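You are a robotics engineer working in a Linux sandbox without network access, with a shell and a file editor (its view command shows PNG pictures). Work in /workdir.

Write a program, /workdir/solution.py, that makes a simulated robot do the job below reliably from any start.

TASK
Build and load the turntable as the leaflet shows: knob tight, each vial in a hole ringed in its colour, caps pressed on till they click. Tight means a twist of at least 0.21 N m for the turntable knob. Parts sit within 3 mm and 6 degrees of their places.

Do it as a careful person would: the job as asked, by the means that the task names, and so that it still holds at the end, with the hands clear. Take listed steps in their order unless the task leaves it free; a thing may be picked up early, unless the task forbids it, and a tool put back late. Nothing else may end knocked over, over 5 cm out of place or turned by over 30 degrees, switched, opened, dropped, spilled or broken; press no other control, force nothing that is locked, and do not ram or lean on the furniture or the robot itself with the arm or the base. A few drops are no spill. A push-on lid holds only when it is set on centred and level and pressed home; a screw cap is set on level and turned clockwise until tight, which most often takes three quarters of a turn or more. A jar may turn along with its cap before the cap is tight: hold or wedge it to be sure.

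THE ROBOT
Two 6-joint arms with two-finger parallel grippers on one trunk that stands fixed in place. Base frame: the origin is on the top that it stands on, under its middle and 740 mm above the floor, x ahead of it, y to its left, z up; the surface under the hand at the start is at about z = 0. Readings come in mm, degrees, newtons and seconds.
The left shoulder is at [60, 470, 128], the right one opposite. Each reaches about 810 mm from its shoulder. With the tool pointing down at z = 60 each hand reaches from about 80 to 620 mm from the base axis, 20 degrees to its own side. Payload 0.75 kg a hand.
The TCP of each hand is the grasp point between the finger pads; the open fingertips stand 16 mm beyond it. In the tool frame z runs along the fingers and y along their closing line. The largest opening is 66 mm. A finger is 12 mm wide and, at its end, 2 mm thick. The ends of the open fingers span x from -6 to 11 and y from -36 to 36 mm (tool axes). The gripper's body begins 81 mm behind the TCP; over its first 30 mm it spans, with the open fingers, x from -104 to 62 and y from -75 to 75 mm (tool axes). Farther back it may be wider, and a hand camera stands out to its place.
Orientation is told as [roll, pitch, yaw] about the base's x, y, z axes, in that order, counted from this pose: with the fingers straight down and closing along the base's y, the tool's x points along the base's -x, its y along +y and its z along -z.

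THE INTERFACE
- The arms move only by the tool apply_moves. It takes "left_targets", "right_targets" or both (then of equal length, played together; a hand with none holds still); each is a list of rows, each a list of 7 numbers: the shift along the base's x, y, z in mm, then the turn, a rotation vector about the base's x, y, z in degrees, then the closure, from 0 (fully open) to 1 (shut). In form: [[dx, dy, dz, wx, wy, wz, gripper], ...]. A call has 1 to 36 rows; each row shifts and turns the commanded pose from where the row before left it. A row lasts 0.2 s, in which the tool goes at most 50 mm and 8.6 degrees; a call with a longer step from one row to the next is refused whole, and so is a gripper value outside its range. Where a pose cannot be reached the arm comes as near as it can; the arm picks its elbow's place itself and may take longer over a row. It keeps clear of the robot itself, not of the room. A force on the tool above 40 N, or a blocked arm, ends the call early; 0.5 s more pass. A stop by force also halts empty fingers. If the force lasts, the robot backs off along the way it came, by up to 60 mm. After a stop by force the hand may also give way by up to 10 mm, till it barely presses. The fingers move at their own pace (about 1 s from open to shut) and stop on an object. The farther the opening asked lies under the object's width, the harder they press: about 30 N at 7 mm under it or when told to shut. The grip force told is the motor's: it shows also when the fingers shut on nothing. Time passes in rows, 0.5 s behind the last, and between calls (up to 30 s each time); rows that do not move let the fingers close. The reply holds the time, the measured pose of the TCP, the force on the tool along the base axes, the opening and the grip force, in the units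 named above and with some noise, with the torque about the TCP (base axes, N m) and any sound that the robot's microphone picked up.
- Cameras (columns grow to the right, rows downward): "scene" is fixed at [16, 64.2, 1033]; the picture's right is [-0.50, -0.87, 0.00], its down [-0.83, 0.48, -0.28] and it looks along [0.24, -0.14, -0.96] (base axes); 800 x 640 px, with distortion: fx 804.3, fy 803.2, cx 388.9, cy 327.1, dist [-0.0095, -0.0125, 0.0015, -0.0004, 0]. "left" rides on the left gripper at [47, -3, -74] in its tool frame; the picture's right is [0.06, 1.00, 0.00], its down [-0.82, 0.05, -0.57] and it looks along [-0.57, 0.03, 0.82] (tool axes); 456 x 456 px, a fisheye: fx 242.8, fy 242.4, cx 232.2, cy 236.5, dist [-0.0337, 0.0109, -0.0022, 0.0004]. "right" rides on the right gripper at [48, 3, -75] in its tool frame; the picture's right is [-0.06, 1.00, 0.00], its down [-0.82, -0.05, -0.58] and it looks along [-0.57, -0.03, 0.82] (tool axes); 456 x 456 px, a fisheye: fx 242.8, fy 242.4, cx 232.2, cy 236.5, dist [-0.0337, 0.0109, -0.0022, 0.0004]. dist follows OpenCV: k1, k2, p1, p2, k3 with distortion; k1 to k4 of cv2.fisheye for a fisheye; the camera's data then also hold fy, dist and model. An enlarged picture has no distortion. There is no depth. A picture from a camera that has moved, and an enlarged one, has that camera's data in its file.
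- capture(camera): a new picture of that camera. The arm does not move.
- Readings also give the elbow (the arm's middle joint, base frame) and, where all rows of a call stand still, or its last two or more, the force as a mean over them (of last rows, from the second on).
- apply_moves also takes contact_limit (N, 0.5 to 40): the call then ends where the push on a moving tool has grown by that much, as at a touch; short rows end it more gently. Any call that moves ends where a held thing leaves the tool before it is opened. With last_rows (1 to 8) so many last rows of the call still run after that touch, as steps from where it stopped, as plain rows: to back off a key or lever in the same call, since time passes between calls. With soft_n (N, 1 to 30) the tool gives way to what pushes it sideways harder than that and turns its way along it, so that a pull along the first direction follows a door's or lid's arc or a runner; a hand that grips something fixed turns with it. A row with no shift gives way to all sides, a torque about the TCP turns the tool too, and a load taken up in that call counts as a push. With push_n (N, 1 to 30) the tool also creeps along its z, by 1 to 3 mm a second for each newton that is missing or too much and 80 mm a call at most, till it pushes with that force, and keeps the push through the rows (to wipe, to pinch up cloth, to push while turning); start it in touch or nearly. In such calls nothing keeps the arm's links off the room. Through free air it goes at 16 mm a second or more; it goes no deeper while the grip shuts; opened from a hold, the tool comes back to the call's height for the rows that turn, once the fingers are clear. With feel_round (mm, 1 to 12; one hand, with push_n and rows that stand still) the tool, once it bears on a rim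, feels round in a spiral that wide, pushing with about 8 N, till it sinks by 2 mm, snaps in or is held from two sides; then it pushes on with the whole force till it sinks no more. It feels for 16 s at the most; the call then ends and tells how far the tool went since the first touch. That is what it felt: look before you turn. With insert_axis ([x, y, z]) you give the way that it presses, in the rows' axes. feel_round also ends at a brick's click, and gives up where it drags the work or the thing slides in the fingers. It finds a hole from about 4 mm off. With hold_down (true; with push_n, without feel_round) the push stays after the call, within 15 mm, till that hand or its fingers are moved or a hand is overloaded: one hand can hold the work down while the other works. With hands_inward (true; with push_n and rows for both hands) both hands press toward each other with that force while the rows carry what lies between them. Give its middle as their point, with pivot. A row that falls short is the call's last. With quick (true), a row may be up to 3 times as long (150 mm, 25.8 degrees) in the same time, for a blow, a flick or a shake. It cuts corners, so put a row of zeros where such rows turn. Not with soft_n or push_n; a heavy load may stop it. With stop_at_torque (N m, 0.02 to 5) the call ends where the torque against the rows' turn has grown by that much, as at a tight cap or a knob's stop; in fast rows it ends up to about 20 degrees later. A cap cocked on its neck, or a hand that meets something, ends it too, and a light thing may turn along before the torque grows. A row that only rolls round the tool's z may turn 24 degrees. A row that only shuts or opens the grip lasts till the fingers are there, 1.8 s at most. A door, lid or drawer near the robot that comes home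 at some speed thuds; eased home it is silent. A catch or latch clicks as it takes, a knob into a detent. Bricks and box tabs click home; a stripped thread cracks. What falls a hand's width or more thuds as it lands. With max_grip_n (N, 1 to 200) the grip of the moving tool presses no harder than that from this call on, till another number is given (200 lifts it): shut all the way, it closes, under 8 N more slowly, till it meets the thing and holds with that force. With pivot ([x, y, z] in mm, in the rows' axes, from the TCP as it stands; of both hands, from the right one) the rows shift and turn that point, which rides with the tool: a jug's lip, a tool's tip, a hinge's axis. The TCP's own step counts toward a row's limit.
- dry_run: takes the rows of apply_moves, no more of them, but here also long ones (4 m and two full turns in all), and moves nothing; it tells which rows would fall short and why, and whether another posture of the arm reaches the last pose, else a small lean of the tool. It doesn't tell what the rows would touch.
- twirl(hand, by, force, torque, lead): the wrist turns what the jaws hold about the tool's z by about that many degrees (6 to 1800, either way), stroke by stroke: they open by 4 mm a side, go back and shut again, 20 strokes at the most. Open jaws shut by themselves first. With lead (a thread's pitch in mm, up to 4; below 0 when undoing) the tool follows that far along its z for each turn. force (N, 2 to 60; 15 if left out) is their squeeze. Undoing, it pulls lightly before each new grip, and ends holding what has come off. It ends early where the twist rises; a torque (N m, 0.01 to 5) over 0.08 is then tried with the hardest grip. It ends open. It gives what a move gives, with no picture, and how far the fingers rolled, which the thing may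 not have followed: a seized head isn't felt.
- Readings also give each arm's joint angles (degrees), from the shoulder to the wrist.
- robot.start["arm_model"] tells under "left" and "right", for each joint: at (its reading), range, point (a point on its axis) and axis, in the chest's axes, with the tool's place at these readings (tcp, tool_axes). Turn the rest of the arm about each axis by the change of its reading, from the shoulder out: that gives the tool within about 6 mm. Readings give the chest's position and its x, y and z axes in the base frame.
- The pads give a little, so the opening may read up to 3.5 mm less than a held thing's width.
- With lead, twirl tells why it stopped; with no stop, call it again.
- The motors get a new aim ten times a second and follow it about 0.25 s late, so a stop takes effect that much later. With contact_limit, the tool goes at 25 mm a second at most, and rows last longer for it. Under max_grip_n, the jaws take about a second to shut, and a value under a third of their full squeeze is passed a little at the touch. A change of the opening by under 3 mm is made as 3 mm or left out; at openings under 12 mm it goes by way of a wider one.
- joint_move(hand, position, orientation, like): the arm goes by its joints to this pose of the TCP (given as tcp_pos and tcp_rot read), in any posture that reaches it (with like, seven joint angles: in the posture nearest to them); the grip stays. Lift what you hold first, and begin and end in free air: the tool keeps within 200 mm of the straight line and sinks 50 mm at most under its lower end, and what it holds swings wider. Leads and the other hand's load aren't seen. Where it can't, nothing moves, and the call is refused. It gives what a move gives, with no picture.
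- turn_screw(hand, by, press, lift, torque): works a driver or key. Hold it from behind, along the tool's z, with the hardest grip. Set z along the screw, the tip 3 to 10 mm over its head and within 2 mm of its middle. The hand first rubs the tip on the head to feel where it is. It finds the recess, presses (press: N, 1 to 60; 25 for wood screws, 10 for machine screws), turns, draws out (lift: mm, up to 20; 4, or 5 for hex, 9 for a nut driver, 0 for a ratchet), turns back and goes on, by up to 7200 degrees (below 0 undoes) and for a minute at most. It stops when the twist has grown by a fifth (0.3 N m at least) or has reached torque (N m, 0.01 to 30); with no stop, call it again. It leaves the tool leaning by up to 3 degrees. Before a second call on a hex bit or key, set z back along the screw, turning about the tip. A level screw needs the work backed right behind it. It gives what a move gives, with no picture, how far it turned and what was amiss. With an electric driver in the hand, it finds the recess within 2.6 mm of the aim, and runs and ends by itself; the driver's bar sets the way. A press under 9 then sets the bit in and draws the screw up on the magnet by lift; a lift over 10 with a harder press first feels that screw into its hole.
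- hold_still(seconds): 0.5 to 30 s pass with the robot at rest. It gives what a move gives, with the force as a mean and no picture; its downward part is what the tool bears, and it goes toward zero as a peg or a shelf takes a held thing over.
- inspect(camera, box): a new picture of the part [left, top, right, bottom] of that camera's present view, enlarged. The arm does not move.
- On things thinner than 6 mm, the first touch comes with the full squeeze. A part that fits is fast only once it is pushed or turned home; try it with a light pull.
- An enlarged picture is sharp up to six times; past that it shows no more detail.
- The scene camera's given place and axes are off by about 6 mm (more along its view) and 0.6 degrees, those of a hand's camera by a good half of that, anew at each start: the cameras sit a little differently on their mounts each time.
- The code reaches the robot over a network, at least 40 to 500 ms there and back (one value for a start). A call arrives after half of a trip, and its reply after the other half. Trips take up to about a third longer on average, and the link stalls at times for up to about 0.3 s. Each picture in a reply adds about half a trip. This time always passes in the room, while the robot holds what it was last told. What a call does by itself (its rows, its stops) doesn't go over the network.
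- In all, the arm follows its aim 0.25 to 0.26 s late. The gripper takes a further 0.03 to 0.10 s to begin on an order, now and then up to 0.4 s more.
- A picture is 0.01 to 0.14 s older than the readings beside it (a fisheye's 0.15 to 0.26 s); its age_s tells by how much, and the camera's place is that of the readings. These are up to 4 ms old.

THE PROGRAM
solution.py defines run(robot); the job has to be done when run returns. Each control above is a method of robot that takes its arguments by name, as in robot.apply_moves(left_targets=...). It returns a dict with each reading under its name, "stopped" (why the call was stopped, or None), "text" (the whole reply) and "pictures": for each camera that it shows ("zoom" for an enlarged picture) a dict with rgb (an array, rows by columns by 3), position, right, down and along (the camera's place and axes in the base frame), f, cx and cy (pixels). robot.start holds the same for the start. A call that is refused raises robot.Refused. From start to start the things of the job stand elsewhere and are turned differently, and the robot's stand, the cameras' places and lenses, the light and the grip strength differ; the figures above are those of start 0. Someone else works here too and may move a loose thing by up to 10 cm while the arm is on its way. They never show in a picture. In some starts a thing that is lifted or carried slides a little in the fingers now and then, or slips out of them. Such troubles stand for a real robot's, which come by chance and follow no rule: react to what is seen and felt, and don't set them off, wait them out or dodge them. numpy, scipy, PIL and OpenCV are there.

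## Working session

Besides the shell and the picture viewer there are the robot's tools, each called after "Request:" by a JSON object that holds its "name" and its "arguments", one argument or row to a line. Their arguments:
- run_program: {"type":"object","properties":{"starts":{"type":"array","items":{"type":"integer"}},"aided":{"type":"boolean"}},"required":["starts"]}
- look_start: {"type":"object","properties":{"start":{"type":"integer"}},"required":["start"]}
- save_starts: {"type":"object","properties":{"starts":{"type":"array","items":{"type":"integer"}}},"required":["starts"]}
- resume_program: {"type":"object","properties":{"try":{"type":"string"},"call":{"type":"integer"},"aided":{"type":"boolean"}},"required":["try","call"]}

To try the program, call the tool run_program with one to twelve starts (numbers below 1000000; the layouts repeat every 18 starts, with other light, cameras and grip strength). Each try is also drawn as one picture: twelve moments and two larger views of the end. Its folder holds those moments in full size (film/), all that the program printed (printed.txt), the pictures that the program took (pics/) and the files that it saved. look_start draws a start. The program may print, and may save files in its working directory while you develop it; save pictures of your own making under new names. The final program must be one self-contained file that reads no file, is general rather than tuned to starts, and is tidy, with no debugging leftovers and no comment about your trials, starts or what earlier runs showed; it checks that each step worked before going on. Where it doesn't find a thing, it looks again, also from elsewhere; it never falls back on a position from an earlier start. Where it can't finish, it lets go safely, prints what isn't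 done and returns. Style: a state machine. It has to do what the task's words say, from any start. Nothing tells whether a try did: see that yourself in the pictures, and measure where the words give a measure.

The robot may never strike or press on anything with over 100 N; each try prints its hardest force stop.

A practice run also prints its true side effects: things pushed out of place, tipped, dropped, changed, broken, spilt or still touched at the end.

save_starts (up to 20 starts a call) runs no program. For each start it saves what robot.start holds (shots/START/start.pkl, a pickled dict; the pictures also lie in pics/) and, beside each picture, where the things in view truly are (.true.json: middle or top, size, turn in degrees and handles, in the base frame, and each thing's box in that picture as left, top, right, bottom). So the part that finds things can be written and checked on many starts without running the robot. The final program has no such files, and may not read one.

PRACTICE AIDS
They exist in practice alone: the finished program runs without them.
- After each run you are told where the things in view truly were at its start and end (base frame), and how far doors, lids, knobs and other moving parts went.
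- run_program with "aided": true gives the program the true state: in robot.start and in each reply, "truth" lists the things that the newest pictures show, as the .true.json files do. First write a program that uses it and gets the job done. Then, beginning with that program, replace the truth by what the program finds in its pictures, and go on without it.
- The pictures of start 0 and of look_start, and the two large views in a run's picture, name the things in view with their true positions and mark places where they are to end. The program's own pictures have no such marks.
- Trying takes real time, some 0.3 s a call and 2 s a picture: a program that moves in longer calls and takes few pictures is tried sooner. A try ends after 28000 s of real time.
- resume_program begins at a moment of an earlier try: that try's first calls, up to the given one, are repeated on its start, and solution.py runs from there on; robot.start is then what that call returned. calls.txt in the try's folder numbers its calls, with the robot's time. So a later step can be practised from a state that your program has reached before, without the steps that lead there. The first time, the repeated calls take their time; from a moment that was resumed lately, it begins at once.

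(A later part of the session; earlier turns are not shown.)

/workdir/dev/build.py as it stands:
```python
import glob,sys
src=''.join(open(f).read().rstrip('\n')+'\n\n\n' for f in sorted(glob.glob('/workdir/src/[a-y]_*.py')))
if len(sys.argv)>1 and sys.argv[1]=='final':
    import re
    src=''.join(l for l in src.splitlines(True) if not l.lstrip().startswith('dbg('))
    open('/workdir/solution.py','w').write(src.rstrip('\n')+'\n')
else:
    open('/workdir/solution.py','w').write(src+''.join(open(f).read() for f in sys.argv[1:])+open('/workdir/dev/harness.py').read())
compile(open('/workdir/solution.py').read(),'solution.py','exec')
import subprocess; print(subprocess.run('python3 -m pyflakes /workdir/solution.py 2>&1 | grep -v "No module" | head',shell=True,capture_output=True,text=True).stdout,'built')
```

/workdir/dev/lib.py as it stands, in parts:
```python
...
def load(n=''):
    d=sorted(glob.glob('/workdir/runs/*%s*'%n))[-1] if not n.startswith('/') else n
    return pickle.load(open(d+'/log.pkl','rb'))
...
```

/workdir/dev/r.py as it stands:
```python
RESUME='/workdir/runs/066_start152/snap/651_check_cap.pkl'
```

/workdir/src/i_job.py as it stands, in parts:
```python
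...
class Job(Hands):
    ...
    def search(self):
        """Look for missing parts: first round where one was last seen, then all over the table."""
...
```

```bash
cd /workdir; cat > dev/t73.py <<'E'
import pickle,numpy as np,glob,re
np.set_printoptions(precision=1,suppress=True,linewidth=200)
out=[]
for d in sorted(glob.glob('runs/05[6-9]_*')+glob.glob('runs/06*')):
    try: s,log=pickle.load(open(d+'/calls.pkl','rb'))
    except: continue
    for i,(n,k,r) in enumerate(log[:-4]):
        if k.get('feel_round') and isinstance(r,dict) and r['stopped'] is None:
            side='left' if 'left_targets' in k else 'right'; P=lambda j:np.array(log[j][2][side+'_tcp_pos']); R=lambda j:np.array(log[j][2][side+'_tcp_rot'])
            nx=[j for j in range(i+1,i+3) if log[j][0]=='apply_moves' and side+'_targets' in log[j][1] and np.sum(log[j][1][side+'_targets'],0)[2]>5]
            if nx:
                j=nx[0]; e=P(j)-P(j-1)-np.sum(log[j][1][side+'_targets'],0)[:3]
                went=re.search(r'first touch: (.*)',r['text']); 
                out.append((np.hypot(*e[:2]),d[5:],i+1,side[0],'stray',e,'moved',P(i)-P(i-1),'dt %.0f'%(r['t']-log[i-1][2]['t']),'gap %.0f'%r[side+'_finger_gap'],'let go' if j==i+2 else 'held',went and went[1],'F',np.array(r[side+'_contact_force'])))
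out.sort(key=lambda o:-o[0])
for o in out[:22]+out[22::4]: print(*o[1:])
E
python3 dev/t73.py
```

```text
057_start100 394 r stray [-31.9  27.9 -19. ] moved [ -1.8  -0.3 -14.7] dt 18 gap 19 let go [-1.9, 0.3, 0.0] F [  4.4 -10.3   5.7]
069_start162 390 r stray [-30.5  22.  -24.1] moved [ -1.9  -0.6 -15.6] dt 18 gap 18 let go [-1.7, 0.0, 0.0] F [ -0.4 -13.9  11.8]
069_start168 428 r stray [-31.    5.9 -20.4] moved [ -2.5   0.4 -15.3] dt 18 gap 19 let go [-2.8, -0.1, 0.1] F [10.2  3.   6.6]
060_start110 386 r stray [-25.4  17.  -24. ] moved [ -1.7  -0.8 -14.8] dt 18 gap 19 let go [-2.0, -1.0, 0.0] F [ -1.6 -13.1  10.1]
057_start93 307 l stray [ 23.1  11.8 -26.8] moved [ -0.3  -0.1 -10.8] dt 18 gap 19 let go [0.0, 0.0, -0.3] F [-7.   3.5  7.1]
060_start112 350 r stray [-25.    1.8 -16.9] moved [-3.  -2.  -6.3] dt 18 gap 19 let go [-2.8, -1.5, -0.4] F [10.9  4.6  7.1]
064_start142 423 r stray [-22.6   9.8 -16.3] moved [ -2.7  -1.3 -15.7] dt 19 gap 19 let go [-2.3, -1.1, -0.1] F [14.4 -0.2  8.2]
060_start117 349 l stray [-20.9  -7.4 -22.2] moved [ 0.2 -0.2 -2. ] dt 17 gap 19 held [0.2, -0.1, -2.1] F [ 4.6  1.5 12.5]
063_start122 437 r stray [ 18.1 -10.2 -10.5] moved [  1.4  -0.8 -18.6] dt 18 gap 19 let go [0.9, -0.7, -0.1] F [-7.3 -5.5  9.1]
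060_start110 444 r stray [-18.8   6.  -30.1] moved [ -3.1  -0.6 -18.3] dt 18 gap 19 let go [-2.9, -0.3, 0.1] F [ 0.7 -6.4  9.7]
069_start160 299 l stray [ 17.    8.1 -29.7] moved [-0.4  2.1 -3.3] dt 18 gap 19 let go [-0.2, 2.1, -0.1] F [-5.2  8.9  8. ]
069_start159 177 r stray [-17.2   7.  -18.5] moved [ -0.3   1.2 -24.3] dt 19 gap 28 let go [-0.6, 0.8, 0.0] F [ 3.9 -4.4  6.7]
063_start127 100 r stray [-16.    6.5 -19.9] moved [-1.6 -0.4 -4.3] dt 17 gap 12 let go [-1.5, -1.2, -0.1] F [ 0.5 -8.7  8.2]
063_start128 437 r stray [-15.6   3.7 -28.2] moved [ -2.2  -1.1 -18.9] dt 18 gap 19 let go [-2.4, -1.0, -0.1] F [ 1.4 -4.5  9. ]
064_start136 202 r stray [-15.7  -1.5 -19.8] moved [-2.  -1.3  0.2] dt 17 gap 28 held [-2.1, -1.2, 0.2] F [9.7 5.6 5.5]
060_start115 397 r stray [-13.8  -0.7 -16.2] moved [ -1.7  -2.  -15.7] dt 18 gap 19 let go [-2.2, -1.8, -0.1] F [8.1 3.  8.4]
066_start154 431 r stray [  4.2 -12.3 -21.4] moved [-0.5 -0.4 -1.4] dt 17 gap 19 held [-0.5, -0.5, -1.3] F [1.3 5.8 9.1]
069_start164 312 r stray [-10.9   6.  -17.6] moved [ -1.3  -0.7 -12.4] dt 18 gap 19 let go [-1.3, -0.4, -0.2] F [ 1.9 -4.9 11.3]
063_start130 444 r stray [ -8.9   7.8 -24.3] moved [ -0.4   0.2 -13. ] dt 18 gap 19 let go [-0.3, 0.4, -0.3] F [ -5.  -12.4   7.9]
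057_start95 322 r stray [-10.8   3.5 -19.4] moved [ -0.9  -1.2 -16.3] dt 18 gap 19 let go [-0.4, -1.1, -0.5] F [-1.3 -7.2 11.9]
066_start153 312 l stray [-10.1   4.3 -23.1] moved [-0.3  0.6 -1.1] dt 17 gap 19 held [-0.3, 0.5, -1.1] F [ 5.6 -6.5  9.3]
064_start136 212 r stray [  1.  -10.7 -16.8] moved [-0.3  3.4 -0.1] dt 17 gap 28 held [-0.1, 3.1, 0.1] F [-0.1  4.7  9. ]
063_start131 396 r stray [ 8.6 -4.8 -8.8] moved [ 1.6 -0.9 -6.2] dt 18 gap 19 let go [1.6, -0.9, 0.0] F [-4.8 -4.2  4.7]
057_start101 414 r stray [ -5.1  -5.1 -24.4] moved [-1.7 -3.4 -2.8] dt 17 gap 19 held [-1.5, -3.4, -2.7] F [1.8 4.6 8.4]
057_start99 355 l stray [  2.7   5.9 -21.4] moved [-1.9  2.5 -1. ] dt 17 gap 19 held [-1.8, 2.6, -0.8] F [-2.   2.8  5. ]
064_start136 194 r stray [ -4.9   0.7 -17. ] moved [-1.4  0.3 -0.1] dt 17 gap 28 held [-1.4, 0.1, -0.1] F [-3.4 -7.9  8.7]
063_start128 315 r stray [  0.3  -4.3 -18.8] moved [-0.6 -1.2 -5.3] dt 17 gap 19 held [-0.6, -1.1, -5.3] F [-3.8 -3.4  6.5]
063_start126 408 r stray [-1.2 -2.4 -7.3] moved [-2.  -0.6 -8.4] dt 18 gap 19 let go [-1.9, -0.2, -0.4] F [6.2 0.4 7.1]
```

```bash
cd /workdir; cat > dev/x2.py <<'E'
def resumed(job,name):
    R=job.robot; c=1-39/66
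    def show(tag,r): print(tag,r['right_tcp_pos'],r['right_tcp_rot'],r['right_contact_force'],r['stopped'],'%.1f'%r['t'])
    show('start',R.start)
    print(R.dry_run(right_targets=[[0,0,5,0,0,0,1]])['text'][:400])
    show('press',R.apply_moves(right_targets=[[0,0,0,0,0,0,1]]*2,push_n=4,insert_axis=[0,0,-1]))
    show('open',R.apply_moves(right_targets=[[0,0,0,0,0,0,c]]))
    for k in range(3): show('rise',R.apply_moves(right_targets=[[0,0,10,0,0,0,c]]+[[0,0,0,0,0,0,c]]*4))
E
echo "RESUME='/workdir/runs/069_start159/snap/'+[f for f in __import__('os').listdir('/workdir/runs/069_start159/snap') if f.startswith('162_')][0]" > dev/r.py; ls runs/069_start159/snap | grep "^1[67]"; python3 dev/build.py dev/r.py dev/x2.py
```

```text
162_place.pkl
179_choose.pkl
179_fetch.pkl
179_fill.pkl
 built
```

Request:
{"name": "resume_program", "arguments": {
  "try": "runs/069_start159",
  "call": 177
}}

```text
start 159: the program ran to its end; ended at 408 s after 6 calls; force stops 0; side effects: tt plate is still touched; picture: runs/070_start159/film.png
truly, at the start (base frame, mm): turntable base middle [316.0, -167.0, 35.0], turned 178.0 degrees; brass spacer middle [50.0, -119.0, 8.0], turned 76.0 degrees; brass spacer middle [137.0, 56.0, 8.0], turned -8.0 degrees; brass spacer middle [112.0, 213.0, 8.0], turned -125.0 degrees; hole plate middle [344.0, 53.0, 9.0], turned -21.0 degrees; blue banded vial middle [466.0, -365.0, 23.0], turned 23.0 degrees; orange banded vial middle [444.0, -461.0, 23.0], turned -14.0 degrees; green banded vial middle [92.0, -283.0, 23.0], turned -111.0 degrees; orange banded vial middle [205.0, -409.0, 23.0], turned -105.0 degrees; green banded vial middle [158.0, -51.0, 23.0], turned -24.0 degrees; blue banded vial middle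 [219.0, -479.0, 23.0], turned 43.0 degrees; turntable knob middle [174.0, -149.0, 8.0], turned -135.0 degrees; snap cap middle [182.0, 42.0, 6.0], turned -95.0 degrees; snap cap middle [129.0, -229.0, 6.0], turned 114.0 degrees; snap cap middle [265.0, -409.0, 6.0], turned 3.0 degrees; snap cap middle [515.0, -369.0, 6.0], turned -75.0 degrees
truly, at the end (base frame, mm): turntable base middle [290.0, -105.0, 35.0], turned 179.0 degrees; hole plate middle [290.0, -104.0, 51.0], turned 179.0 degrees; blue banded vial middle [466.0, -365.0, 23.0], turned 23.0 degrees; orange banded vial middle [444.0, -461.0, 23.0], turned -14.0 degrees; green banded vial middle [92.0, -283.0, 23.0], turned -111.0 degrees; orange banded vial middle [205.0, -409.0, 23.0], turned -105.0 degrees; green banded vial middle [158.0, -51.0, 23.0], turned -24.0 degrees; blue banded vial middle [219.0, -479.0, 23.0], turned 43.0 degrees; turntable knob middle [174.0, -149.0, 8.0], turned -135.0 degrees; snap cap middle [182.0, 42.0, 6.0], turned -95.0 degrees; snap cap middle [129.0, -229.0, 6.0], turned 114.0 degrees; snap cap middle [265.0, -409.0, 6.0], turned 3.0 degrees; snap cap middle [515.0, -369.0, 6.0], turned -75.0 degrees; snap cap middle [272.0, -500.0, 6.0], turned 31.0 degrees; snap cap middle [134.0, -295.0, 6.0], turned -177.0 degrees; black indicator electrode middle [321.0, 410.0, 56.0], turned -90.0 degrees
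start [294.9, -103.2, 60.8] [-2.2, 9.2, 29.8] [4.0, -5.0, 7.5] None 399.5
every row is in reach
press [294.9, -103.2, 60.8] [-2.2, 9.2, 29.8] [4.2, -3.7, 4.8] None 400.9
open [294.7, -102.9, 60.8] [-2.2, 9.2, 29.8] [-0.3, -0.7, 0.0] None 402.4
rise [286.3, -102.2, 61.7] [-2.6, 10.2, 31.0] [0.5, -3.2, -3.0] None 404.2
rise [284.6, -103.2, 65.6] [-3.0, 11.0, 31.1] [1.2, -3.5, -2.8] None 405.9
rise [283.1, -102.3, 72.8] [-3.3, 11.6, 31.1] [0.7, -2.5, -3.5] None 407.7
calls 6 real 4
```

```bash
cd /workdir; ls; wc -l src/*; cat src/h_skills.py
```

```text
bak
dev
mont.py
pics
runs
shots
solution.py
src
start0
v
   143 src/a_head.py
   576 src/b_vision.py
    60 src/c_chain.py
   238 src/d_arm.py
   232 src/e_world.py
   187 src/f_plan.py
   195 src/g_survey.py
   382 src/h_skills.py
   427 src/i_job.py
  2440 total
# ---------------------------------------------------------------- taking and putting

# Height above the table at which the foot of a part first meets what guides it.
ENTRY = dict(spacer=PIN_TOP, plate=SPINDLE_TOP, knob=SPINDLE_TOP, cap=BASE_TOP + 45,
             **dict.fromkeys(VIALS, PLATE_SEAT + PLATE_THICK))
ABOVE_ALL = 90.0                        # a part carried this high passes over the loaded turntable
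TOUCH = 11.0                            # N; a push that has grown by this much is a contact


@dataclass
class Held:
    arm: Arm
    kind: str
    pose: Pose          # of the spot that is to be under the part, in the tool frame
    width: float        # between the fingers
    posture: int        # in which it is to be put down
    spin: int = 0       # how it is to stand turned in its place
    refusals: int = 0   # spots on the table where it could not be stood

    @property
    def place(self):
        return self.arm.tool @ self.pose


def slides(kind, pose, axes):
    """Poses that a held part may have slid into: swung between the pads, and turned or shifted along its axis."""
    pads = Pose(pose(UP * GRIP_HEIGHT[kind]), axes)
    moves = [Pose(R=rot_z(turn * DEG)) for turn in range(-32, 33, 8)] if kind == 'plate' else [
        Pose(UP * shift) for shift in (0, -4, 4)]
    return [pads @ Pose(R=rot([0, tip * DEG, 0])) @ move @ pads.inv @ pose for tip in (0, -10, 10) for move in moves]


class Hands(Cell):
    """What the hands do with the parts."""

    def __init__(self, robot):
        super().__init__(robot)
        self.watcher = None     # the arm that last had a view of the whole turntable, if nothing went wrong since

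    def shape(self, kind):
        return plate_shape(self.world.colours) if kind == 'plate' else SHAPES[kind]

    def locate(self, arm, part):
        """The exact pose of a loose part near where it was last seen, or None."""
        view = arm.look()
        self.note(view)
        if part.kind == 'plate':
            spread = [9, 9, 9, 5, 5, 3] if part.propped else [9, 9, 1.5, .5, .5, 3]
            fit = fit_shape(view, self.shape('plate'), part.pose, spread, 5)
            dbg('locate plate', fit.pose.p - part.pose.p, fit.share, fit.count)
            return fit.pose if fit.share > .7 else None
        poses = [pose for pose, _ in search_parts(view, part.kind) if norm(pose.p - part.pose.p) < 16]
        if poses and part.posture == UPRIGHT and part.kind != 'knob':       # a knob looks much the same upside down
            close = arm.zoom(view, poses[0]([0, 0, HEIGHT[part.kind] / 2]), 70)
            fit = fit_shape(close, SHAPES[part.kind], poses[0], [3, 3, .8, .3, .3, .01], 1.5)
            dbg('locate', part.kind, fit.pose.p - poses[0].p, fit.share, fit.count)
            if fit.share > .68:
                return Pose(fit.pose.p)
        seen = self.examine(arm, view, part.kind, part.middle, part)
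        if seen is None:
            return None
        if part.kind == 'spacer' and seen.pose.R[:, 0] @ part.pose.R[:, 0] < 0:
            seen.pose = seen.pose @ spun(12)
        if seen.posture != part.posture or abs(wrap(seen.pose.yaw - part.pose.yaw)) > 20 * DEG:
            part.pose, part.likeness, part.posture = seen.pose, seen.likeness, seen.posture
            raise Trouble(f'the {part.kind} lies otherwise than it seemed to')
        return seen.pose

    def approach(self, arm, tool):
        """Move gently along a line.  A stop may come from the joints' friction; only one that repeats is a touch."""
        for _ in range(4):
            before = arm.tool.p
            if arm.follow(arm.line(tool), stride=6, rest=5, contact_limit=TOUCH):
                return True
            dbg('touch', arm.tool.p - tool.p, arm.force)
            if norm(arm.tool.p - before) < 1 and norm(arm.tool.p - tool.p) > 3:
                break
        return norm(arm.tool.p - tool.p) < 3

    def settle(self, arm, tool, tolerance):
        """Bring the finger pads to a tool pose; False if something is in the way."""
        for attempt in range(6):
            if not self.approach(arm, tool):
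                return False
            error = arm.tool([0, 0, 10]) - tool([0, 0, 10])
            dbg('settle', error)
            if norm(error * [1, 1, .6]) < tolerance + .15 * attempt:
                break
        return True

    def holds(self, arm, width):
        return -5 < arm.gap - width < 2.5

    def take(self, plan, part):
        world, arm, kind = self.world, plan.arm, part.kind
        arm.closure = 0.0
        self.travel(arm, (part.pose @ plan.hand).raised(HOVER))
        pose = self.locate(arm, part)
        if pose is None:
            world.lose(part)
            raise Trouble(f'the {kind} is not where it was')
        part.pose = pose if part.propped else pose.levelled(part.pose.p[2])
        tool = pose @ plan.hand
        if np.isinf(plan.rate(world, pose, world.posts_round(part), HOVER - 15)):
            raise Trouble(f'no room for the hand at the {kind}')
        arm.closure = 1 - (plan.width + plan.play) / FULL_GAP
        arm.follow([arm.joints(tool.raised(HOVER - 12))])
        if not (self.approach(arm, tool.raised(5)) and self.settle(arm, tool, 1.1)):
            raise Trouble(f'the hand did not get down to the {kind}')
        arm.grip(0)
        dbg('gripped', arm.gap, arm.squeeze)
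        if not self.holds(arm, plan.width):
            if arm.gap < 5:
                world.lose(part)
                world.phantoms.append(part)
            raise Trouble(f'the fingers missed the {kind}')
        hold = plan.hand.inv @ plan.after
        if part.posture == UPRIGHT:
            hold = arm.tool.inv @ pose
            hold = Pose(hold.p, swing(hold.R[:, 2], hold.R[:, 2] * [1, 0, 1] / norm(hold.R[::2, 2])) @ hold.R)
            hold.p[1] -= hold([0, 0, GRIP_HEIGHT[kind]])[1]
        self.held = Held(arm, kind, hold, plan.width, plan.posture)
        world.parts.remove(part)
        self.rise(arm)
        self.check_hold()

    def check_hold(self):
        if not self.holds(self.held.arm, self.held.width):
            raise Trouble(f'the {self.held.kind} slipped out of the fingers')

    def measure_hold(self, wide):
        """Bring the held part's pose in the hand up to date, as it may have slid."""
        held, arm = self.held, self.held.arm
        guess = held.place
        view = wide if held.kind == 'plate' else arm.zoom(wide, guess([0, 0, HEIGHT[held.kind] / 2]), 60)
        across = arm.tool.R[:, 1]
        axes = np.c_[np.cross(across, guess.R[:, 2]), across, guess.R[:, 2]]
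        spread = [2, .7, 2, 1, 5, 2 if held.kind == 'plate' else .01]
        fit = fit_shape(view, self.shape(held.kind), guess, spread, 2.5, axes)
        if fit.share <= .5:
            fits = [fit_shape(view, self.shape(held.kind), slid, spread, 2.5, axes)
                    for slid in slides(held.kind, guess, axes)]
            fit = max([fit] + [other for other in fits if other.share > .7], key=lambda other: other.share)
        dbg('hold', (fit.pose.p - guess.p) @ axes, rot_vector(fit.pose.R @ guess.R.T) @ axes / DEG, fit.share, fit.count)
        if fit.share > .5:
            held.pose = arm.tool.inv @ fit.pose

    def track(self, view, reach):
        """Bring the turntable's pose up to date, from the base's rim or the mounted plate; False if it is not there."""
        world, view = self.world, self.mask(view)
        lift = Pose(UP * PLATE_SEAT * world.has('plate'))
        shape = plate_shape(world.colours, mounted=True) if world.has('plate') else base_shape
        guess = world.base if reach < 3 else world.base.levelled(0)
        fit = fit_shape(view, shape, guess @ lift, [6, 6, 1.2, .35, .35, 3], reach)
        dbg('turntable', (fit.pose @ lift.inv).p - world.base.p, rot_vector(fit.pose.R @ world.base.R.T) / DEG, fit.share, fit.count)
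        if fit.share < (.6 if fit.count > 50 else .75) or fit.count < 30:
            return False
        world.base = fit.pose @ lift.inv
        return True

    def overview(self, arm, axes):
        """Look at the whole turntable, the hand turned about as it will be for the work; find it anew if need be."""
        world = self.world
        lean = np.arcsin(axes[:, 2] @ np.cross(axes[:, 1], UP))
        roll = wrap(np.arctan2(-axes[0, 1], axes[1, 1]) - arm.heading(world.base.p))
        top = PLATE_SEAT if world.has('plate') else BASE_TOP
        for distance, turn in ((125, 0), (125, 0), (220, 0), (125, 1), (260, -1), (125, -1)):
            view = self.look_at(arm, flat(world.base.p, top), distance, roll=roll + turn, lean=lean)
            if view is None:
                continue
            if distance < 200 and self.track(view, 5):
                self.watcher = arm
                return
            if world.has('plate'):
                fit, _ = search_plate(view, world.base.p, 160, 1, PLATE_SEAT, world.colours) or (None, None)
            else:
                fit = search_base(view, world.base.p, 160, 1)
            dbg('search turntable', fit and fit.pose.p)
            if fit:
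                world.base = fit.pose.levelled(0)
        raise Trouble('the turntable is not to be seen')

    def base_is_under(self, view):
        """Whether the dark base shows through the holes of the held plate where it should, and only there."""
        place = self.held.place
        points = place(np.vstack([hole_place(index) + polar(r, around(12)) for index in range(8) for r in (3, 7)]))
        pixels = view.pixel(points[view.shows(points)])
        radius = norm((view.ground(pixels, BASE_TOP) - self.world.base.p)[:, :2])
        dark = view.sample(pixels).max(1) < .55 * view.level
        inside, outside = dark[(radius > 45) & (radius < 76)], dark[radius > 95]
        dbg('under', inside.sum(), len(inside), outside.sum(), len(outside))
        return (~inside).sum() <= .3 * len(inside) and outside.sum() <= .3 * len(outside)

    def land(self, arm, hold, goal, tolerance):
        """Bring a pose in the tool frame down through a goal.  The shoulder alone does that, as joints stick."""
        ideal = arm.joints(goal @ hold.inv)
        sink = np.eye(6)[1] / -arm.chain.jacobian(ideal, goal.p)[2, 1]
        for attempt in range(20):
            q, height = arm.q, arm.tool(hold.p)[2] - goal.p[2]
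            for _ in range(2):
                q = q + sink * ((arm.pose(q) @ hold).p[2] - goal.p[2])
            landing = arm.pose(q) @ hold
            miss, turn = (goal.p - landing.p)[:2], norm(rot_vector(goal.R @ landing.R.T))
            dbg('align', miss, turn / DEG, height)
            if norm(miss) < tolerance + .06 * attempt and turn < 1.3 * DEG and height < 7:
                break
            if turn > 1.3 * DEG or norm(miss) > 3 or height < 1:
                target = ideal - 8 * sink
            else:
                target = arm.q + sink * (height - 4.5) * (height >= 7)
                wrist = arm.chain.jacobian(q, landing.p)[:2, 3:5]
                step = np.linalg.solve(wrist, miss)
                target[3:5] += np.where(norm(wrist.T) * np.abs(step) > .22, step, 0)
            arm.follow([target], rest=5)
        arm.follow([q + 3 * sink], stride=3, contact_limit=TOUCH + 3)

    def spin_costs(self, goal, slot=None):
        """The cost of putting the held part down, for each turn of the goal; for a fallen one, with the next grasp."""
        world, held, posts = self.world, self.held, self.world.posts(slot)
        costs = spins(world, held.arm, goal, held.pose.inv, held.width + LOOSE, posts, LEAVE)
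        if slot and slot.kind == 'plate':
            costs[1:] = np.inf
        if held.posture != UPRIGHT and np.isfinite(costs.min()):
            costs += np.min([spins(world, held.arm, goal, hand, 2 * RADIUS[held.kind] + OPEN, posts, HOVER)
                             for hand in turning_grasps(held.kind, held.posture)], axis=0)
        return costs

    def entry(self, slot):
        """The pose in which the held part begins to be guided into its place."""
        return (self.world.seat(slot) @ spun(self.held.spin)).raised(ENTRY[slot.kind] - slot.place[2])

    def carry(self, pose):
        """Carry the held part to a pose: the view from there."""
        arm = self.held.arm
        self.travel(arm, within_reach(arm, pose @ self.held.pose.inv))
        self.check_hold()
        return arm.look()

    def bring(self, slot):
        """Carry the held part to above all that stands on the turntable, and see that this is still there."""
        held = self.held
        for overviews in range(3):
            costs = self.spin_costs(self.world.seat(slot), slot)
            if np.isinf(costs.min()):
                raise Trouble(f'the hand cannot bring the {slot.name} to its place')
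            held.spin = costs.argmin()
            view = self.carry(self.entry(slot).raised(ABOVE_ALL - ENTRY[slot.kind]))
            if slot.kind == 'plate':
                self.measure_hold(view)
                if not self.base_is_under(view):
                    raise Trouble('the base is not under the plate')
            if slot.kind == 'plate' or self.track(view, 5) or overviews == 2:
                return
            self.overview(held.arm, held.arm.tool.R)

    def offer(self, slot):
        """Hold the part just over its place, and measure both."""
        view = self.carry(self.entry(slot).raised(15))
        self.measure_hold(view)
        if slot.kind != 'plate' and not any(self.track(view, reach) for reach in (2, 6)):
            self.bring(slot)
            self.carry(self.entry(slot).raised(15))

    def foot(self, slot):
        """Where the held part stands, counted from its place."""
        return self.world.seat(slot).inv(self.held.place.p)

    def set_down(self, slot, push):
        """Lower the held part into its place until it bears on something: where its foot is then."""
        arm = self.held.arm
        self.land(arm, self.held.pose, self.entry(slot), .4)
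        dbg('entry', self.foot(slot), arm.stopped, arm.force)
        self.check_hold()
        return self.bear(slot, push, 1.6 + (ENTRY[slot.kind] - slot.place[2]) / 15)

    def bear(self, slot, push, seconds, **options):
        arm = self.held.arm
        arm.press(push, arm.rest(round(5 * seconds)), **options)
        dbg('bear', push, self.foot(slot), arm.stopped, arm.force, arm.heard)
        self.check_hold()
        return self.foot(slot)

    def stand(self, spot):
        """Put the held part down on the table."""
        held, arm = self.held, self.held.arm
        view = self.carry(spot.raised(30))
        if held.posture == UPRIGHT:
            self.measure_hold(view)
        self.approach(arm, spot.raised(4) @ held.pose.inv)
        arm.press(4, arm.rest(8))
        self.check_hold()
        place = held.place
        dbg('stood', place.p - spot.p, place.tilt / DEG)
        if place.p[2] > 5 and held.refusals < 2:
            held.refusals += 1
            self.world.fixed.append([*spot.p[:2], 15, place.p[2]])
            raise Trouble(f'something is in the way of the {held.kind}')
        self.let_go()
        self.world.parts.append(Part(held.kind, place.levelled(0), CERTAIN, held.posture))

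    def rise(self, arm, height=HOVER):
        """Lift the hand straight up; where the robot will not do that so near its trunk, on a slant away from it."""
        goal, away = arm.tool.raised(height), flat(from_mast(arm.tool([0, 0, -90])))
        for aside in (0, 40, 90):
            arm.follow(arm.line(within_reach(arm, goal.shifted(aside * away / norm(away)))), stride=15, rest=4)
            if not (arm.stopped == OUT_OF_REACH and norm(away) < 200):
                break

    def let_go(self, height=HOVER):
        held, self.held = self.held, None
        held.arm.grip(held.width + LOOSE)
        self.rise(held.arm, height)

    def close_in(self, plan, slot):
        """Get the open fingers round a part that stands in its place."""
        arm = plan.arm
        arm.closure = 1 - (plan.width + plan.play) / FULL_GAP
        self.overview(arm, self.world.base.R @ plan.hand.R)
        tool = self.world.seat(slot) @ plan.hand
        self.travel(arm, tool.raised(LEAVE))
        if not (self.approach(arm, tool.raised(7)) and self.settle(arm, tool.raised(2), .8)):
            raise Trouble(f'the hand did not get down to the {slot.name}')

    def pinch(self, plan, slot):
        """Shut the fingers lightly on a part in its place and open them again, which rights it in that direction."""
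        self.close_in(plan, slot)
        plan.arm.grip(plan.width - 4)
        dbg('pinched', plan.arm.gap, plan.arm.squeeze, plan.arm.force, plan.arm.heard)
        plan.arm.grip(plan.width + plan.play)
        self.rise(plan.arm, LEAVE)

    def drag(self, plan, slot, shift):
        """Slide the turntable over the table by a part on it.  The soft arm has to be aimed beyond the goal."""
        arm = plan.arm
        self.close_in(plan, slot)
        arm.grip(0)
        start, way, aimed = arm.tool.p, shift / norm(shift), 0.0
        for _ in range(12):
            missing = way @ (start + shift - arm.tool.p)
            if missing < 3 or arm.stopped or norm(arm.force) > 30 or not self.holds(arm, plan.width):
                break
            arm.nudge(way * min(missing, 12))
            aimed += min(missing, 12)
            dbg('dragged', arm.tool.p - start, aimed, rot_vector(arm.tool.R @ (self.world.base.R @ plan.hand.R).T) / DEG, arm.force, arm.gap, arm.heard)
        moved = flat(arm.tool.p - start)
        if not arm.stopped:
            arm.nudge(moved - way * aimed)
        dbg('dragged', arm.tool.p - start, arm.force, arm.heard)
        self.world.base = self.world.base.shifted(moved)
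        arm.grip(plan.width + plan.play)
        self.rise(arm, LEAVE)

    def fits_askew(self, view, slot):
        """The good fits of a cap on a vial that leans, or of a knob that is perched on the spindle's end."""
        above, spread = (10, [2, 2, 2, 5, 5, .01]) if slot.kind == 'knob' else (1, [1.5, 1.5, 1.5, 2, 2, .01])
        pivot, upright = self.world.base @ Pose(flat(slot.place, PLATE_SEAT)), self.world.seat(slot).raised(above)
        for lean in np.vstack([polar(angle * DEG, around(count)) for angle, count in ((5, 5), (11, 9), (17, 14))]):
            fit = fit_shape(view, SHAPES[slot.kind], pivot @ Pose(R=rot(lean)) @ pivot.inv @ upright, spread, 3.5)
            if fit.share > .7:
                yield fit

    def seen_in_place(self, arm, slot):
        """The pose of a part at its place, too high or askew though it may be; None if it is not there."""
        wide = arm.look()
        self.track(wide, 2.9)
        if slot.kind in VIALS:
            return self.world.seat(slot) if band_shows(wide, slot.kind, self.world.seat(slot)) else None
        above, spread = (4, [.3, .3, 5]) if slot.kind == 'knob' else (1, [1.5, 1.5, 1.5])
        guess = self.world.seat(slot).raised(above)
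        close = arm.zoom(wide, guess([0, 0, 10]), 60)
        fit = fit_shape(close, SHAPES[slot.kind], guess, spread + [.3, .3, .01], 3.5)
        if fit.share < dict(cap=.8, knob=.6).get(slot.kind, 0):
            fit = max([fit, *self.fits_askew(close, slot)], key=lambda other: other.share)
        if slot.clicked:        # the cap's height is known, which tells its place more sharply
            top = fit.pose(UP * HEIGHT['cap'])
            fit.pose = fit.pose.shifted(close.ground(close.pixel(top), guess.p[2] - above + HEIGHT['cap']) - top)
        dbg('in place', self.world.seat(slot).inv(fit.pose.p), fit.share, fit.count, self.leaning(slot, fit.pose))
        return fit.pose if fit.share > .5 else None

    def leaning(self, slot, pose):
        """How far the top of a part is off to the side of its place."""
        return norm(self.world.seat(slot).inv(pose([0, 0, HEIGHT[slot.kind]]))[:2])
```

```bash
cd /workdir; cat src/d_arm.py; cat dev/x2.py dev/r.py
```

```text
# ---------------------------------------------------------------- moving and looking

# How far each joint's aim lies beyond its reading once it has moved backward or forward;
# for the shoulder this changes with the arm's outreach (per mm).
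LAG = np.radians([[-.08, .26, -.85, -.15, -.17, -.15], [.08, .30, -.1, .2, .17, .17]])
SHOULDER_LAG = np.radians([-.0043, -.0014])
STRAIGHT_ARM = 596.0                    # longest distance asked for from shoulder to wrist
OUT_OF_REACH = 'out of reach'


class Arm:
    """One arm.  Poses are true ones: the joint readings corrected by the calibration."""

    def __init__(self, robot, side):
        self.robot, self.side = robot, side
        self.chain = Chain(robot.start, side)
        self.offsets = np.zeros(6)
        self.lag = LAG.mean(0)
        self.closure, self.clicked = 0.0, False
        self.read(robot.start)
        self.told_mount = self.mount = self.tool.inv @ View(robot.start['pictures'][side]).told

    def read(self, reply):
        def value(name):
            return np.array(reply[f'{self.side}_{name}'], float)
        axes = Rotation.from_euler('xyz', value('tcp_rot'), degrees=True).as_matrix() @ DOWN
        self.reading = Pose(value('tcp_pos'), axes)
        self.q = self.chain.joints(self.reading)
        self.force, self.torque, self.gap = value('contact_force'), value('wrist_torque'), float(value('finger_gap'))
        self.stopped = reply['stopped'] or OUT_OF_REACH * (OUT_OF_REACH in reply['text'])
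        self.clicked |= bool(re.search('click|snap', str(reply.get('heard', ''))))
        dbg('quiet', vars(self).update(heard=str(reply.get('heard', '')), squeeze=float(value('grasp_force'))))

    @property
    def tool(self):
        return self.pose(self.q)

    def pose(self, q):
        return self.chain.pose(q + self.offsets)

    def joints(self, tool):
        return self.chain.joints(tool) - self.offsets

    def cramp(self, tool):
        """How badly the arm is folded up, or the hand near its shoulder; 0 for not at all."""
        lack = 135 + 90 * norm(tool.R[:2, 2]) - norm((tool.p - self.chain.shoulder)[:2])
        return (max(0, self.joints(tool)[2] / DEG - 149) / 4) ** 2 + (max(0, lack) / 10) ** 2

    def reaches(self, tool, margin=3 * DEG):
        wrist = (tool @ self.chain.home.inv)(self.chain.points[4])
        if norm(wrist - self.chain.shoulder) > STRAIGHT_ARM:
            return False
        q = self.joints(tool)
        return bool((q > self.chain.low + margin).all() and (q < self.chain.high - margin).all() and q[4] > 12 * DEG)

    def heading(self, point):
        """The direction from the shoulder to a point."""
        return np.arctan2(*(point - self.chain.shoulder)[1::-1])

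    def view(self, picture):
        camera = self.tool @ self.mount
        view = View(picture)
        view.camera = Pose(camera.p, camera.R @ (self.reading @ self.told_mount).R.T @ view.told.R)
        view.hide_fingers(self.tool, self.gap)
        return view

    def look(self):
        return self.view(self.robot.capture(camera=self.side)['pictures'][self.side])

    def zoom(self, wide, point, size):
        """An enlarged view of `size` mm round a point; `wide` is a full view from this pose."""
        half = np.clip(size / 2 * wide.scale(point), 38, 150)
        middle = np.clip(wide.pixel(point), half, wide.size - half)
        box = [int(v) for v in np.r_[middle - half, middle + half]]
        view = self.view(self.robot.inspect(camera=self.side, box=box)['pictures']['zoom'])
        view.balance(wide.gain)
        return view

    def lags(self, q):
        lags = LAG.copy()
        lags[:, 1] += SHOULDER_LAG * norm((self.chain.pose(q)([0, 0, -150]) - self.chain.shoulder)[:2])
        return lags

    def rows(self, path, stride):
        """Rows that lead through the joint angles of a path in spite of friction, and the lag after them."""
        q, lag, rows = self.q, self.lag, []
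        for target in path:
            start = q + lag
            lag = np.where(np.abs(target - q) > .02 * DEG, np.choose(target > q, self.lags(target)), lag)
            q, count = target, 1
            while True:
                poses = [self.chain.pose(a) for a in np.linspace(start, q + lag, count + 1)]
                steps = np.array([np.r_[b.p - a.p, rot_vector(b.R @ a.R.T) / DEG] for a, b in zip(poses, poses[1:])])
                excess = max(norm(steps[:, :3]).max() / stride, norm(steps[:, 3:]).max() / 8.4)
                if excess <= 1 and norm(q + lag - start) < 30 * DEG * count:
                    break
                count = max(count + 1, int(count * excess))
            rows += [[*map(float, step), self.closure] for step in steps]
        return rows, lag

    def play(self, rows, **options):
        """Play rows: the number of those that were begun."""
        for first in range(0, len(rows), 36):
            self.read(self.robot.apply_moves(**{self.side + '_targets': rows[first:first + 36]}, **options))
            if self.stopped:
                row = re.search(r'row (\d+)', self.stopped)
                return first + (int(row[1]) if row else 1)
        return len(rows)

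    def rest(self, count):
        return [[0.0] * 6 + [self.closure]] * count

    def follow(self, path, stride=45.0, rest=3, **options):
        """Move through a list of joint angles.  False if the move was stopped."""
        aim = self.chain.pose(self.q + self.lag)
        rows, self.lag = self.rows(path, stride)
        played = rows[:self.play(rows + self.rest(rest), **options)]
        if "on the row's line" in self.stopped:
            for row in np.array(played):
                aim = Pose(aim.p + row[:3], rot(row[3:6] * DEG) @ aim.R)
            way = row[:3] / (norm(row[:3]) + 1e-9)
            aim = aim.shifted(way * (way @ (self.reading.p - aim.p)))
            self.lag = np.clip(self.chain.joints(aim) - self.q, -2 * DEG, 2 * DEG)
        elif self.stopped:
            self.lag = np.zeros(6)
        return not self.stopped

    def line(self, target, start=None):
        """The joint angles along a straight line to a tool pose."""
        start = start or self.tool
        turn = rot_vector(target.R @ start.R.T)
        shares = np.linspace(0, 1, 2 + int(norm(target.p - start.p) / 20))[1:]
        return [self.joints(Pose(start.p + s * (target.p - start.p), rot(s * turn) @ start.R)) for s in shares]

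    def nudge(self, shift):
        """Shift the aim slowly, wherever the tool has got to."""
        count = 1 + int(norm(shift) / 5)
        self.play([[*map(float, shift / count), 0.0, 0.0, 0.0, self.closure]] * count + self.rest(2))

    def relax(self, weight=0.0):
        """Aim the joints at the middle of their play, so that the arm does not creep; the shoulder `weight` lower."""
        lag = self.lags(self.q).mean(0) + [0, weight, 0, 0, 0, 0]
        a, b = self.chain.pose(self.q + self.lag), self.chain.pose(self.q + lag)
        self.play([[*map(float, np.r_[b.p - a.p, rot_vector(b.R @ a.R.T) / DEG]), self.closure]])
        self.lag = lag

    def roll(self, angle, step=8 * DEG, **options):
        """Turn the last joint to an angle; a larger one is clockwise as seen from behind the hand."""
        angle *= self.chain.clockwise
        angles = np.linspace(self.q[5], angle, 2 + int(abs(angle - self.q[5]) / step))[1:]
        return self.follow([np.r_[self.q[:5], a] for a in angles], rest=1, **options)

    def press(self, push, rows, touching=False, **options):
        """Play rows while pushing down.  Once in touch, aim against the way the arm bends, lest the hand wander."""
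        bend = self.chain.jacobian(self.q, self.reading([0, 0, TIP]))[:3, 1:5]
        axis = bend @ bend[2] if touching else UP
        self.play(rows, push_n=push, insert_axis=(-axis / norm(axis)).tolist(), **options)
        self.lag = np.zeros(6) if self.stopped else self.lags(self.q).mean(0) + [0, DEG, 0, 0, 0, 0]

    def grip(self, gap, **options):
        self.closure = float(np.clip(1 - gap / FULL_GAP, 0, 1))
        self.play(self.rest(1), **options)


# ---------------------------------------------------------------- calibration

@dataclass
class Sighting:
    arm: Arm
    q: np.ndarray
    disc: str
    seen: Pose              # the disc in the camera's frame
    weight: np.ndarray      # turns the error of its pose into units of the expected error


class Calibration:
    """Finds the arms' joint offsets and camera mounts from views of the two level discs."""

    DOUBT = np.r_[np.radians([.5, .5, .5, 2.5, 2.5, 2.5]), 3.5, 3.5, 3.5, np.radians([.3, .3, .3])]
    NOISE = np.r_[.3, .3, .4, np.radians([.15, .15, .15])]

    def __init__(self, arms):
        self.arms, self.sightings, self.discs = arms, [], {}
        self.values = np.zeros((len(arms), 12))

    def add(self, arm, view, disc, fit):
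        depth = np.r_[fit.pose.p - view.camera.p, 0, 0, 0] * (.006 if disc == 'base' else .002)
        covariance = 4 * np.linalg.inv(fit.firmness + 1e-6 * np.eye(6))
        covariance += np.diag(self.NOISE ** 2) + np.outer(depth, depth)
        weight = np.linalg.inv(np.linalg.cholesky(covariance))
        self.sightings.append(Sighting(arm, arm.q, disc, view.camera.inv @ fit.pose, weight))

    def count(self, arm):
        return sum(s.arm is arm for s in self.sightings)

    def mount(self, arm, values):
        return Pose(arm.told_mount.p + values[6:9], rot(values[9:]) @ arm.told_mount.R)

    def solve(self, moves):
        """Fit, given the sightings before which their disc was moved: cost, values, disc poses."""
        values, places, keys = self.values.copy(), {}, []
        for index, sighting in enumerate(self.sightings):
            keys.append((sighting.disc, sum(m <= index for m in moves if self.sightings[m].disc == sighting.disc)))
        order = sorted(set(keys))
        for _ in range(4):
            jacobian = [np.eye(values.size, values.size + 3 * len(order)) / np.tile(self.DOUBT, len(values))[:, None]]
            errors = [(values / self.DOUBT).ravel()]
            for sighting, key in zip(self.sightings, keys):
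                arm, which = sighting.arm, self.arms.index(sighting.arm)
                q = sighting.q + values[which, :6]
                tool = arm.chain.pose(q)
                camera = tool @ self.mount(arm, values[which])
                disc = camera @ sighting.seen
                place = places.setdefault(key, disc.levelled(0))
                block = np.zeros((6, jacobian[0].shape[1]))
                block[:, 12 * which:12 * which + 12] = np.hstack([
                    arm.chain.jacobian(q, disc.p), np.vstack([tool.R, 0 * EYE]),
                    np.vstack([np.cross(tool.R.T, disc.p - camera.p).T, tool.R])])
                block[[0, 1, 5], values.size + 3 * order.index(key) + np.arange(3)] = -1
                jacobian.append(sighting.weight @ block)
                errors.append(sighting.weight @ np.r_[disc.p - place.p, rot_vector(disc.R @ place.R.T)])
            jacobian, errors = np.vstack(jacobian), np.concatenate(errors)
            step = np.linalg.lstsq(jacobian, -errors, rcond=None)[0]
            values += step[:values.size].reshape(values.shape)
            for key, (x, y, turn) in zip(order, step[values.size:].reshape(-1, 3)):
                places[key] = Pose(places[key].p + [x, y, 0], rot_z(turn) @ places[key].R)
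        return errors @ errors, values, {key[0]: places[key] for key in order}

    def update(self):
        """Apply the best fit; where it is poor, allow that a disc was moved between two views."""
        moves, best = [], self.solve([])
        while best[0] > 50 + 8 * len(self.sightings) and len(moves) < min(4, len(self.sightings) - 1):
            trials = {m: self.solve(moves + [m]) for m in range(1, len(self.sightings)) if m not in moves}
            moves.append(min(trials, key=lambda m: trials[m][0]))
            best = trials[moves[-1]]
        _, self.values, self.discs = best
        for arm, values in zip(self.arms, self.values):
            arm.offsets, arm.mount = values[:6], self.mount(arm, values)
def resumed(job,name):
    R=job.robot; c=1-39/66
    def show(tag,r): print(tag,r['right_tcp_pos'],r['right_tcp_rot'],r['right_contact_force'],r['stopped'],'%.1f'%r['t'])
    show('start',R.start)
    print(R.dry_run(right_targets=[[0,0,5,0,0,0,1]])['text'][:400])
    show('press',R.apply_moves(right_targets=[[0,0,0,0,0,0,1]]*2,push_n=4,insert_axis=[0,0,-1]))
    show('open',R.apply_moves(right_targets=[[0,0,0,0,0,0,c]]))
    for k in range(3): show('rise',R.apply_moves(right_targets=[[0,0,10,0,0,0,c]]+[[0,0,0,0,0,0,c]]*4))
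RESUME='/workdir/runs/069_start159/snap/'+[f for f in __import__('os').listdir('/workdir/runs/069_start159/snap') if f.startswith('162_')][0]
```

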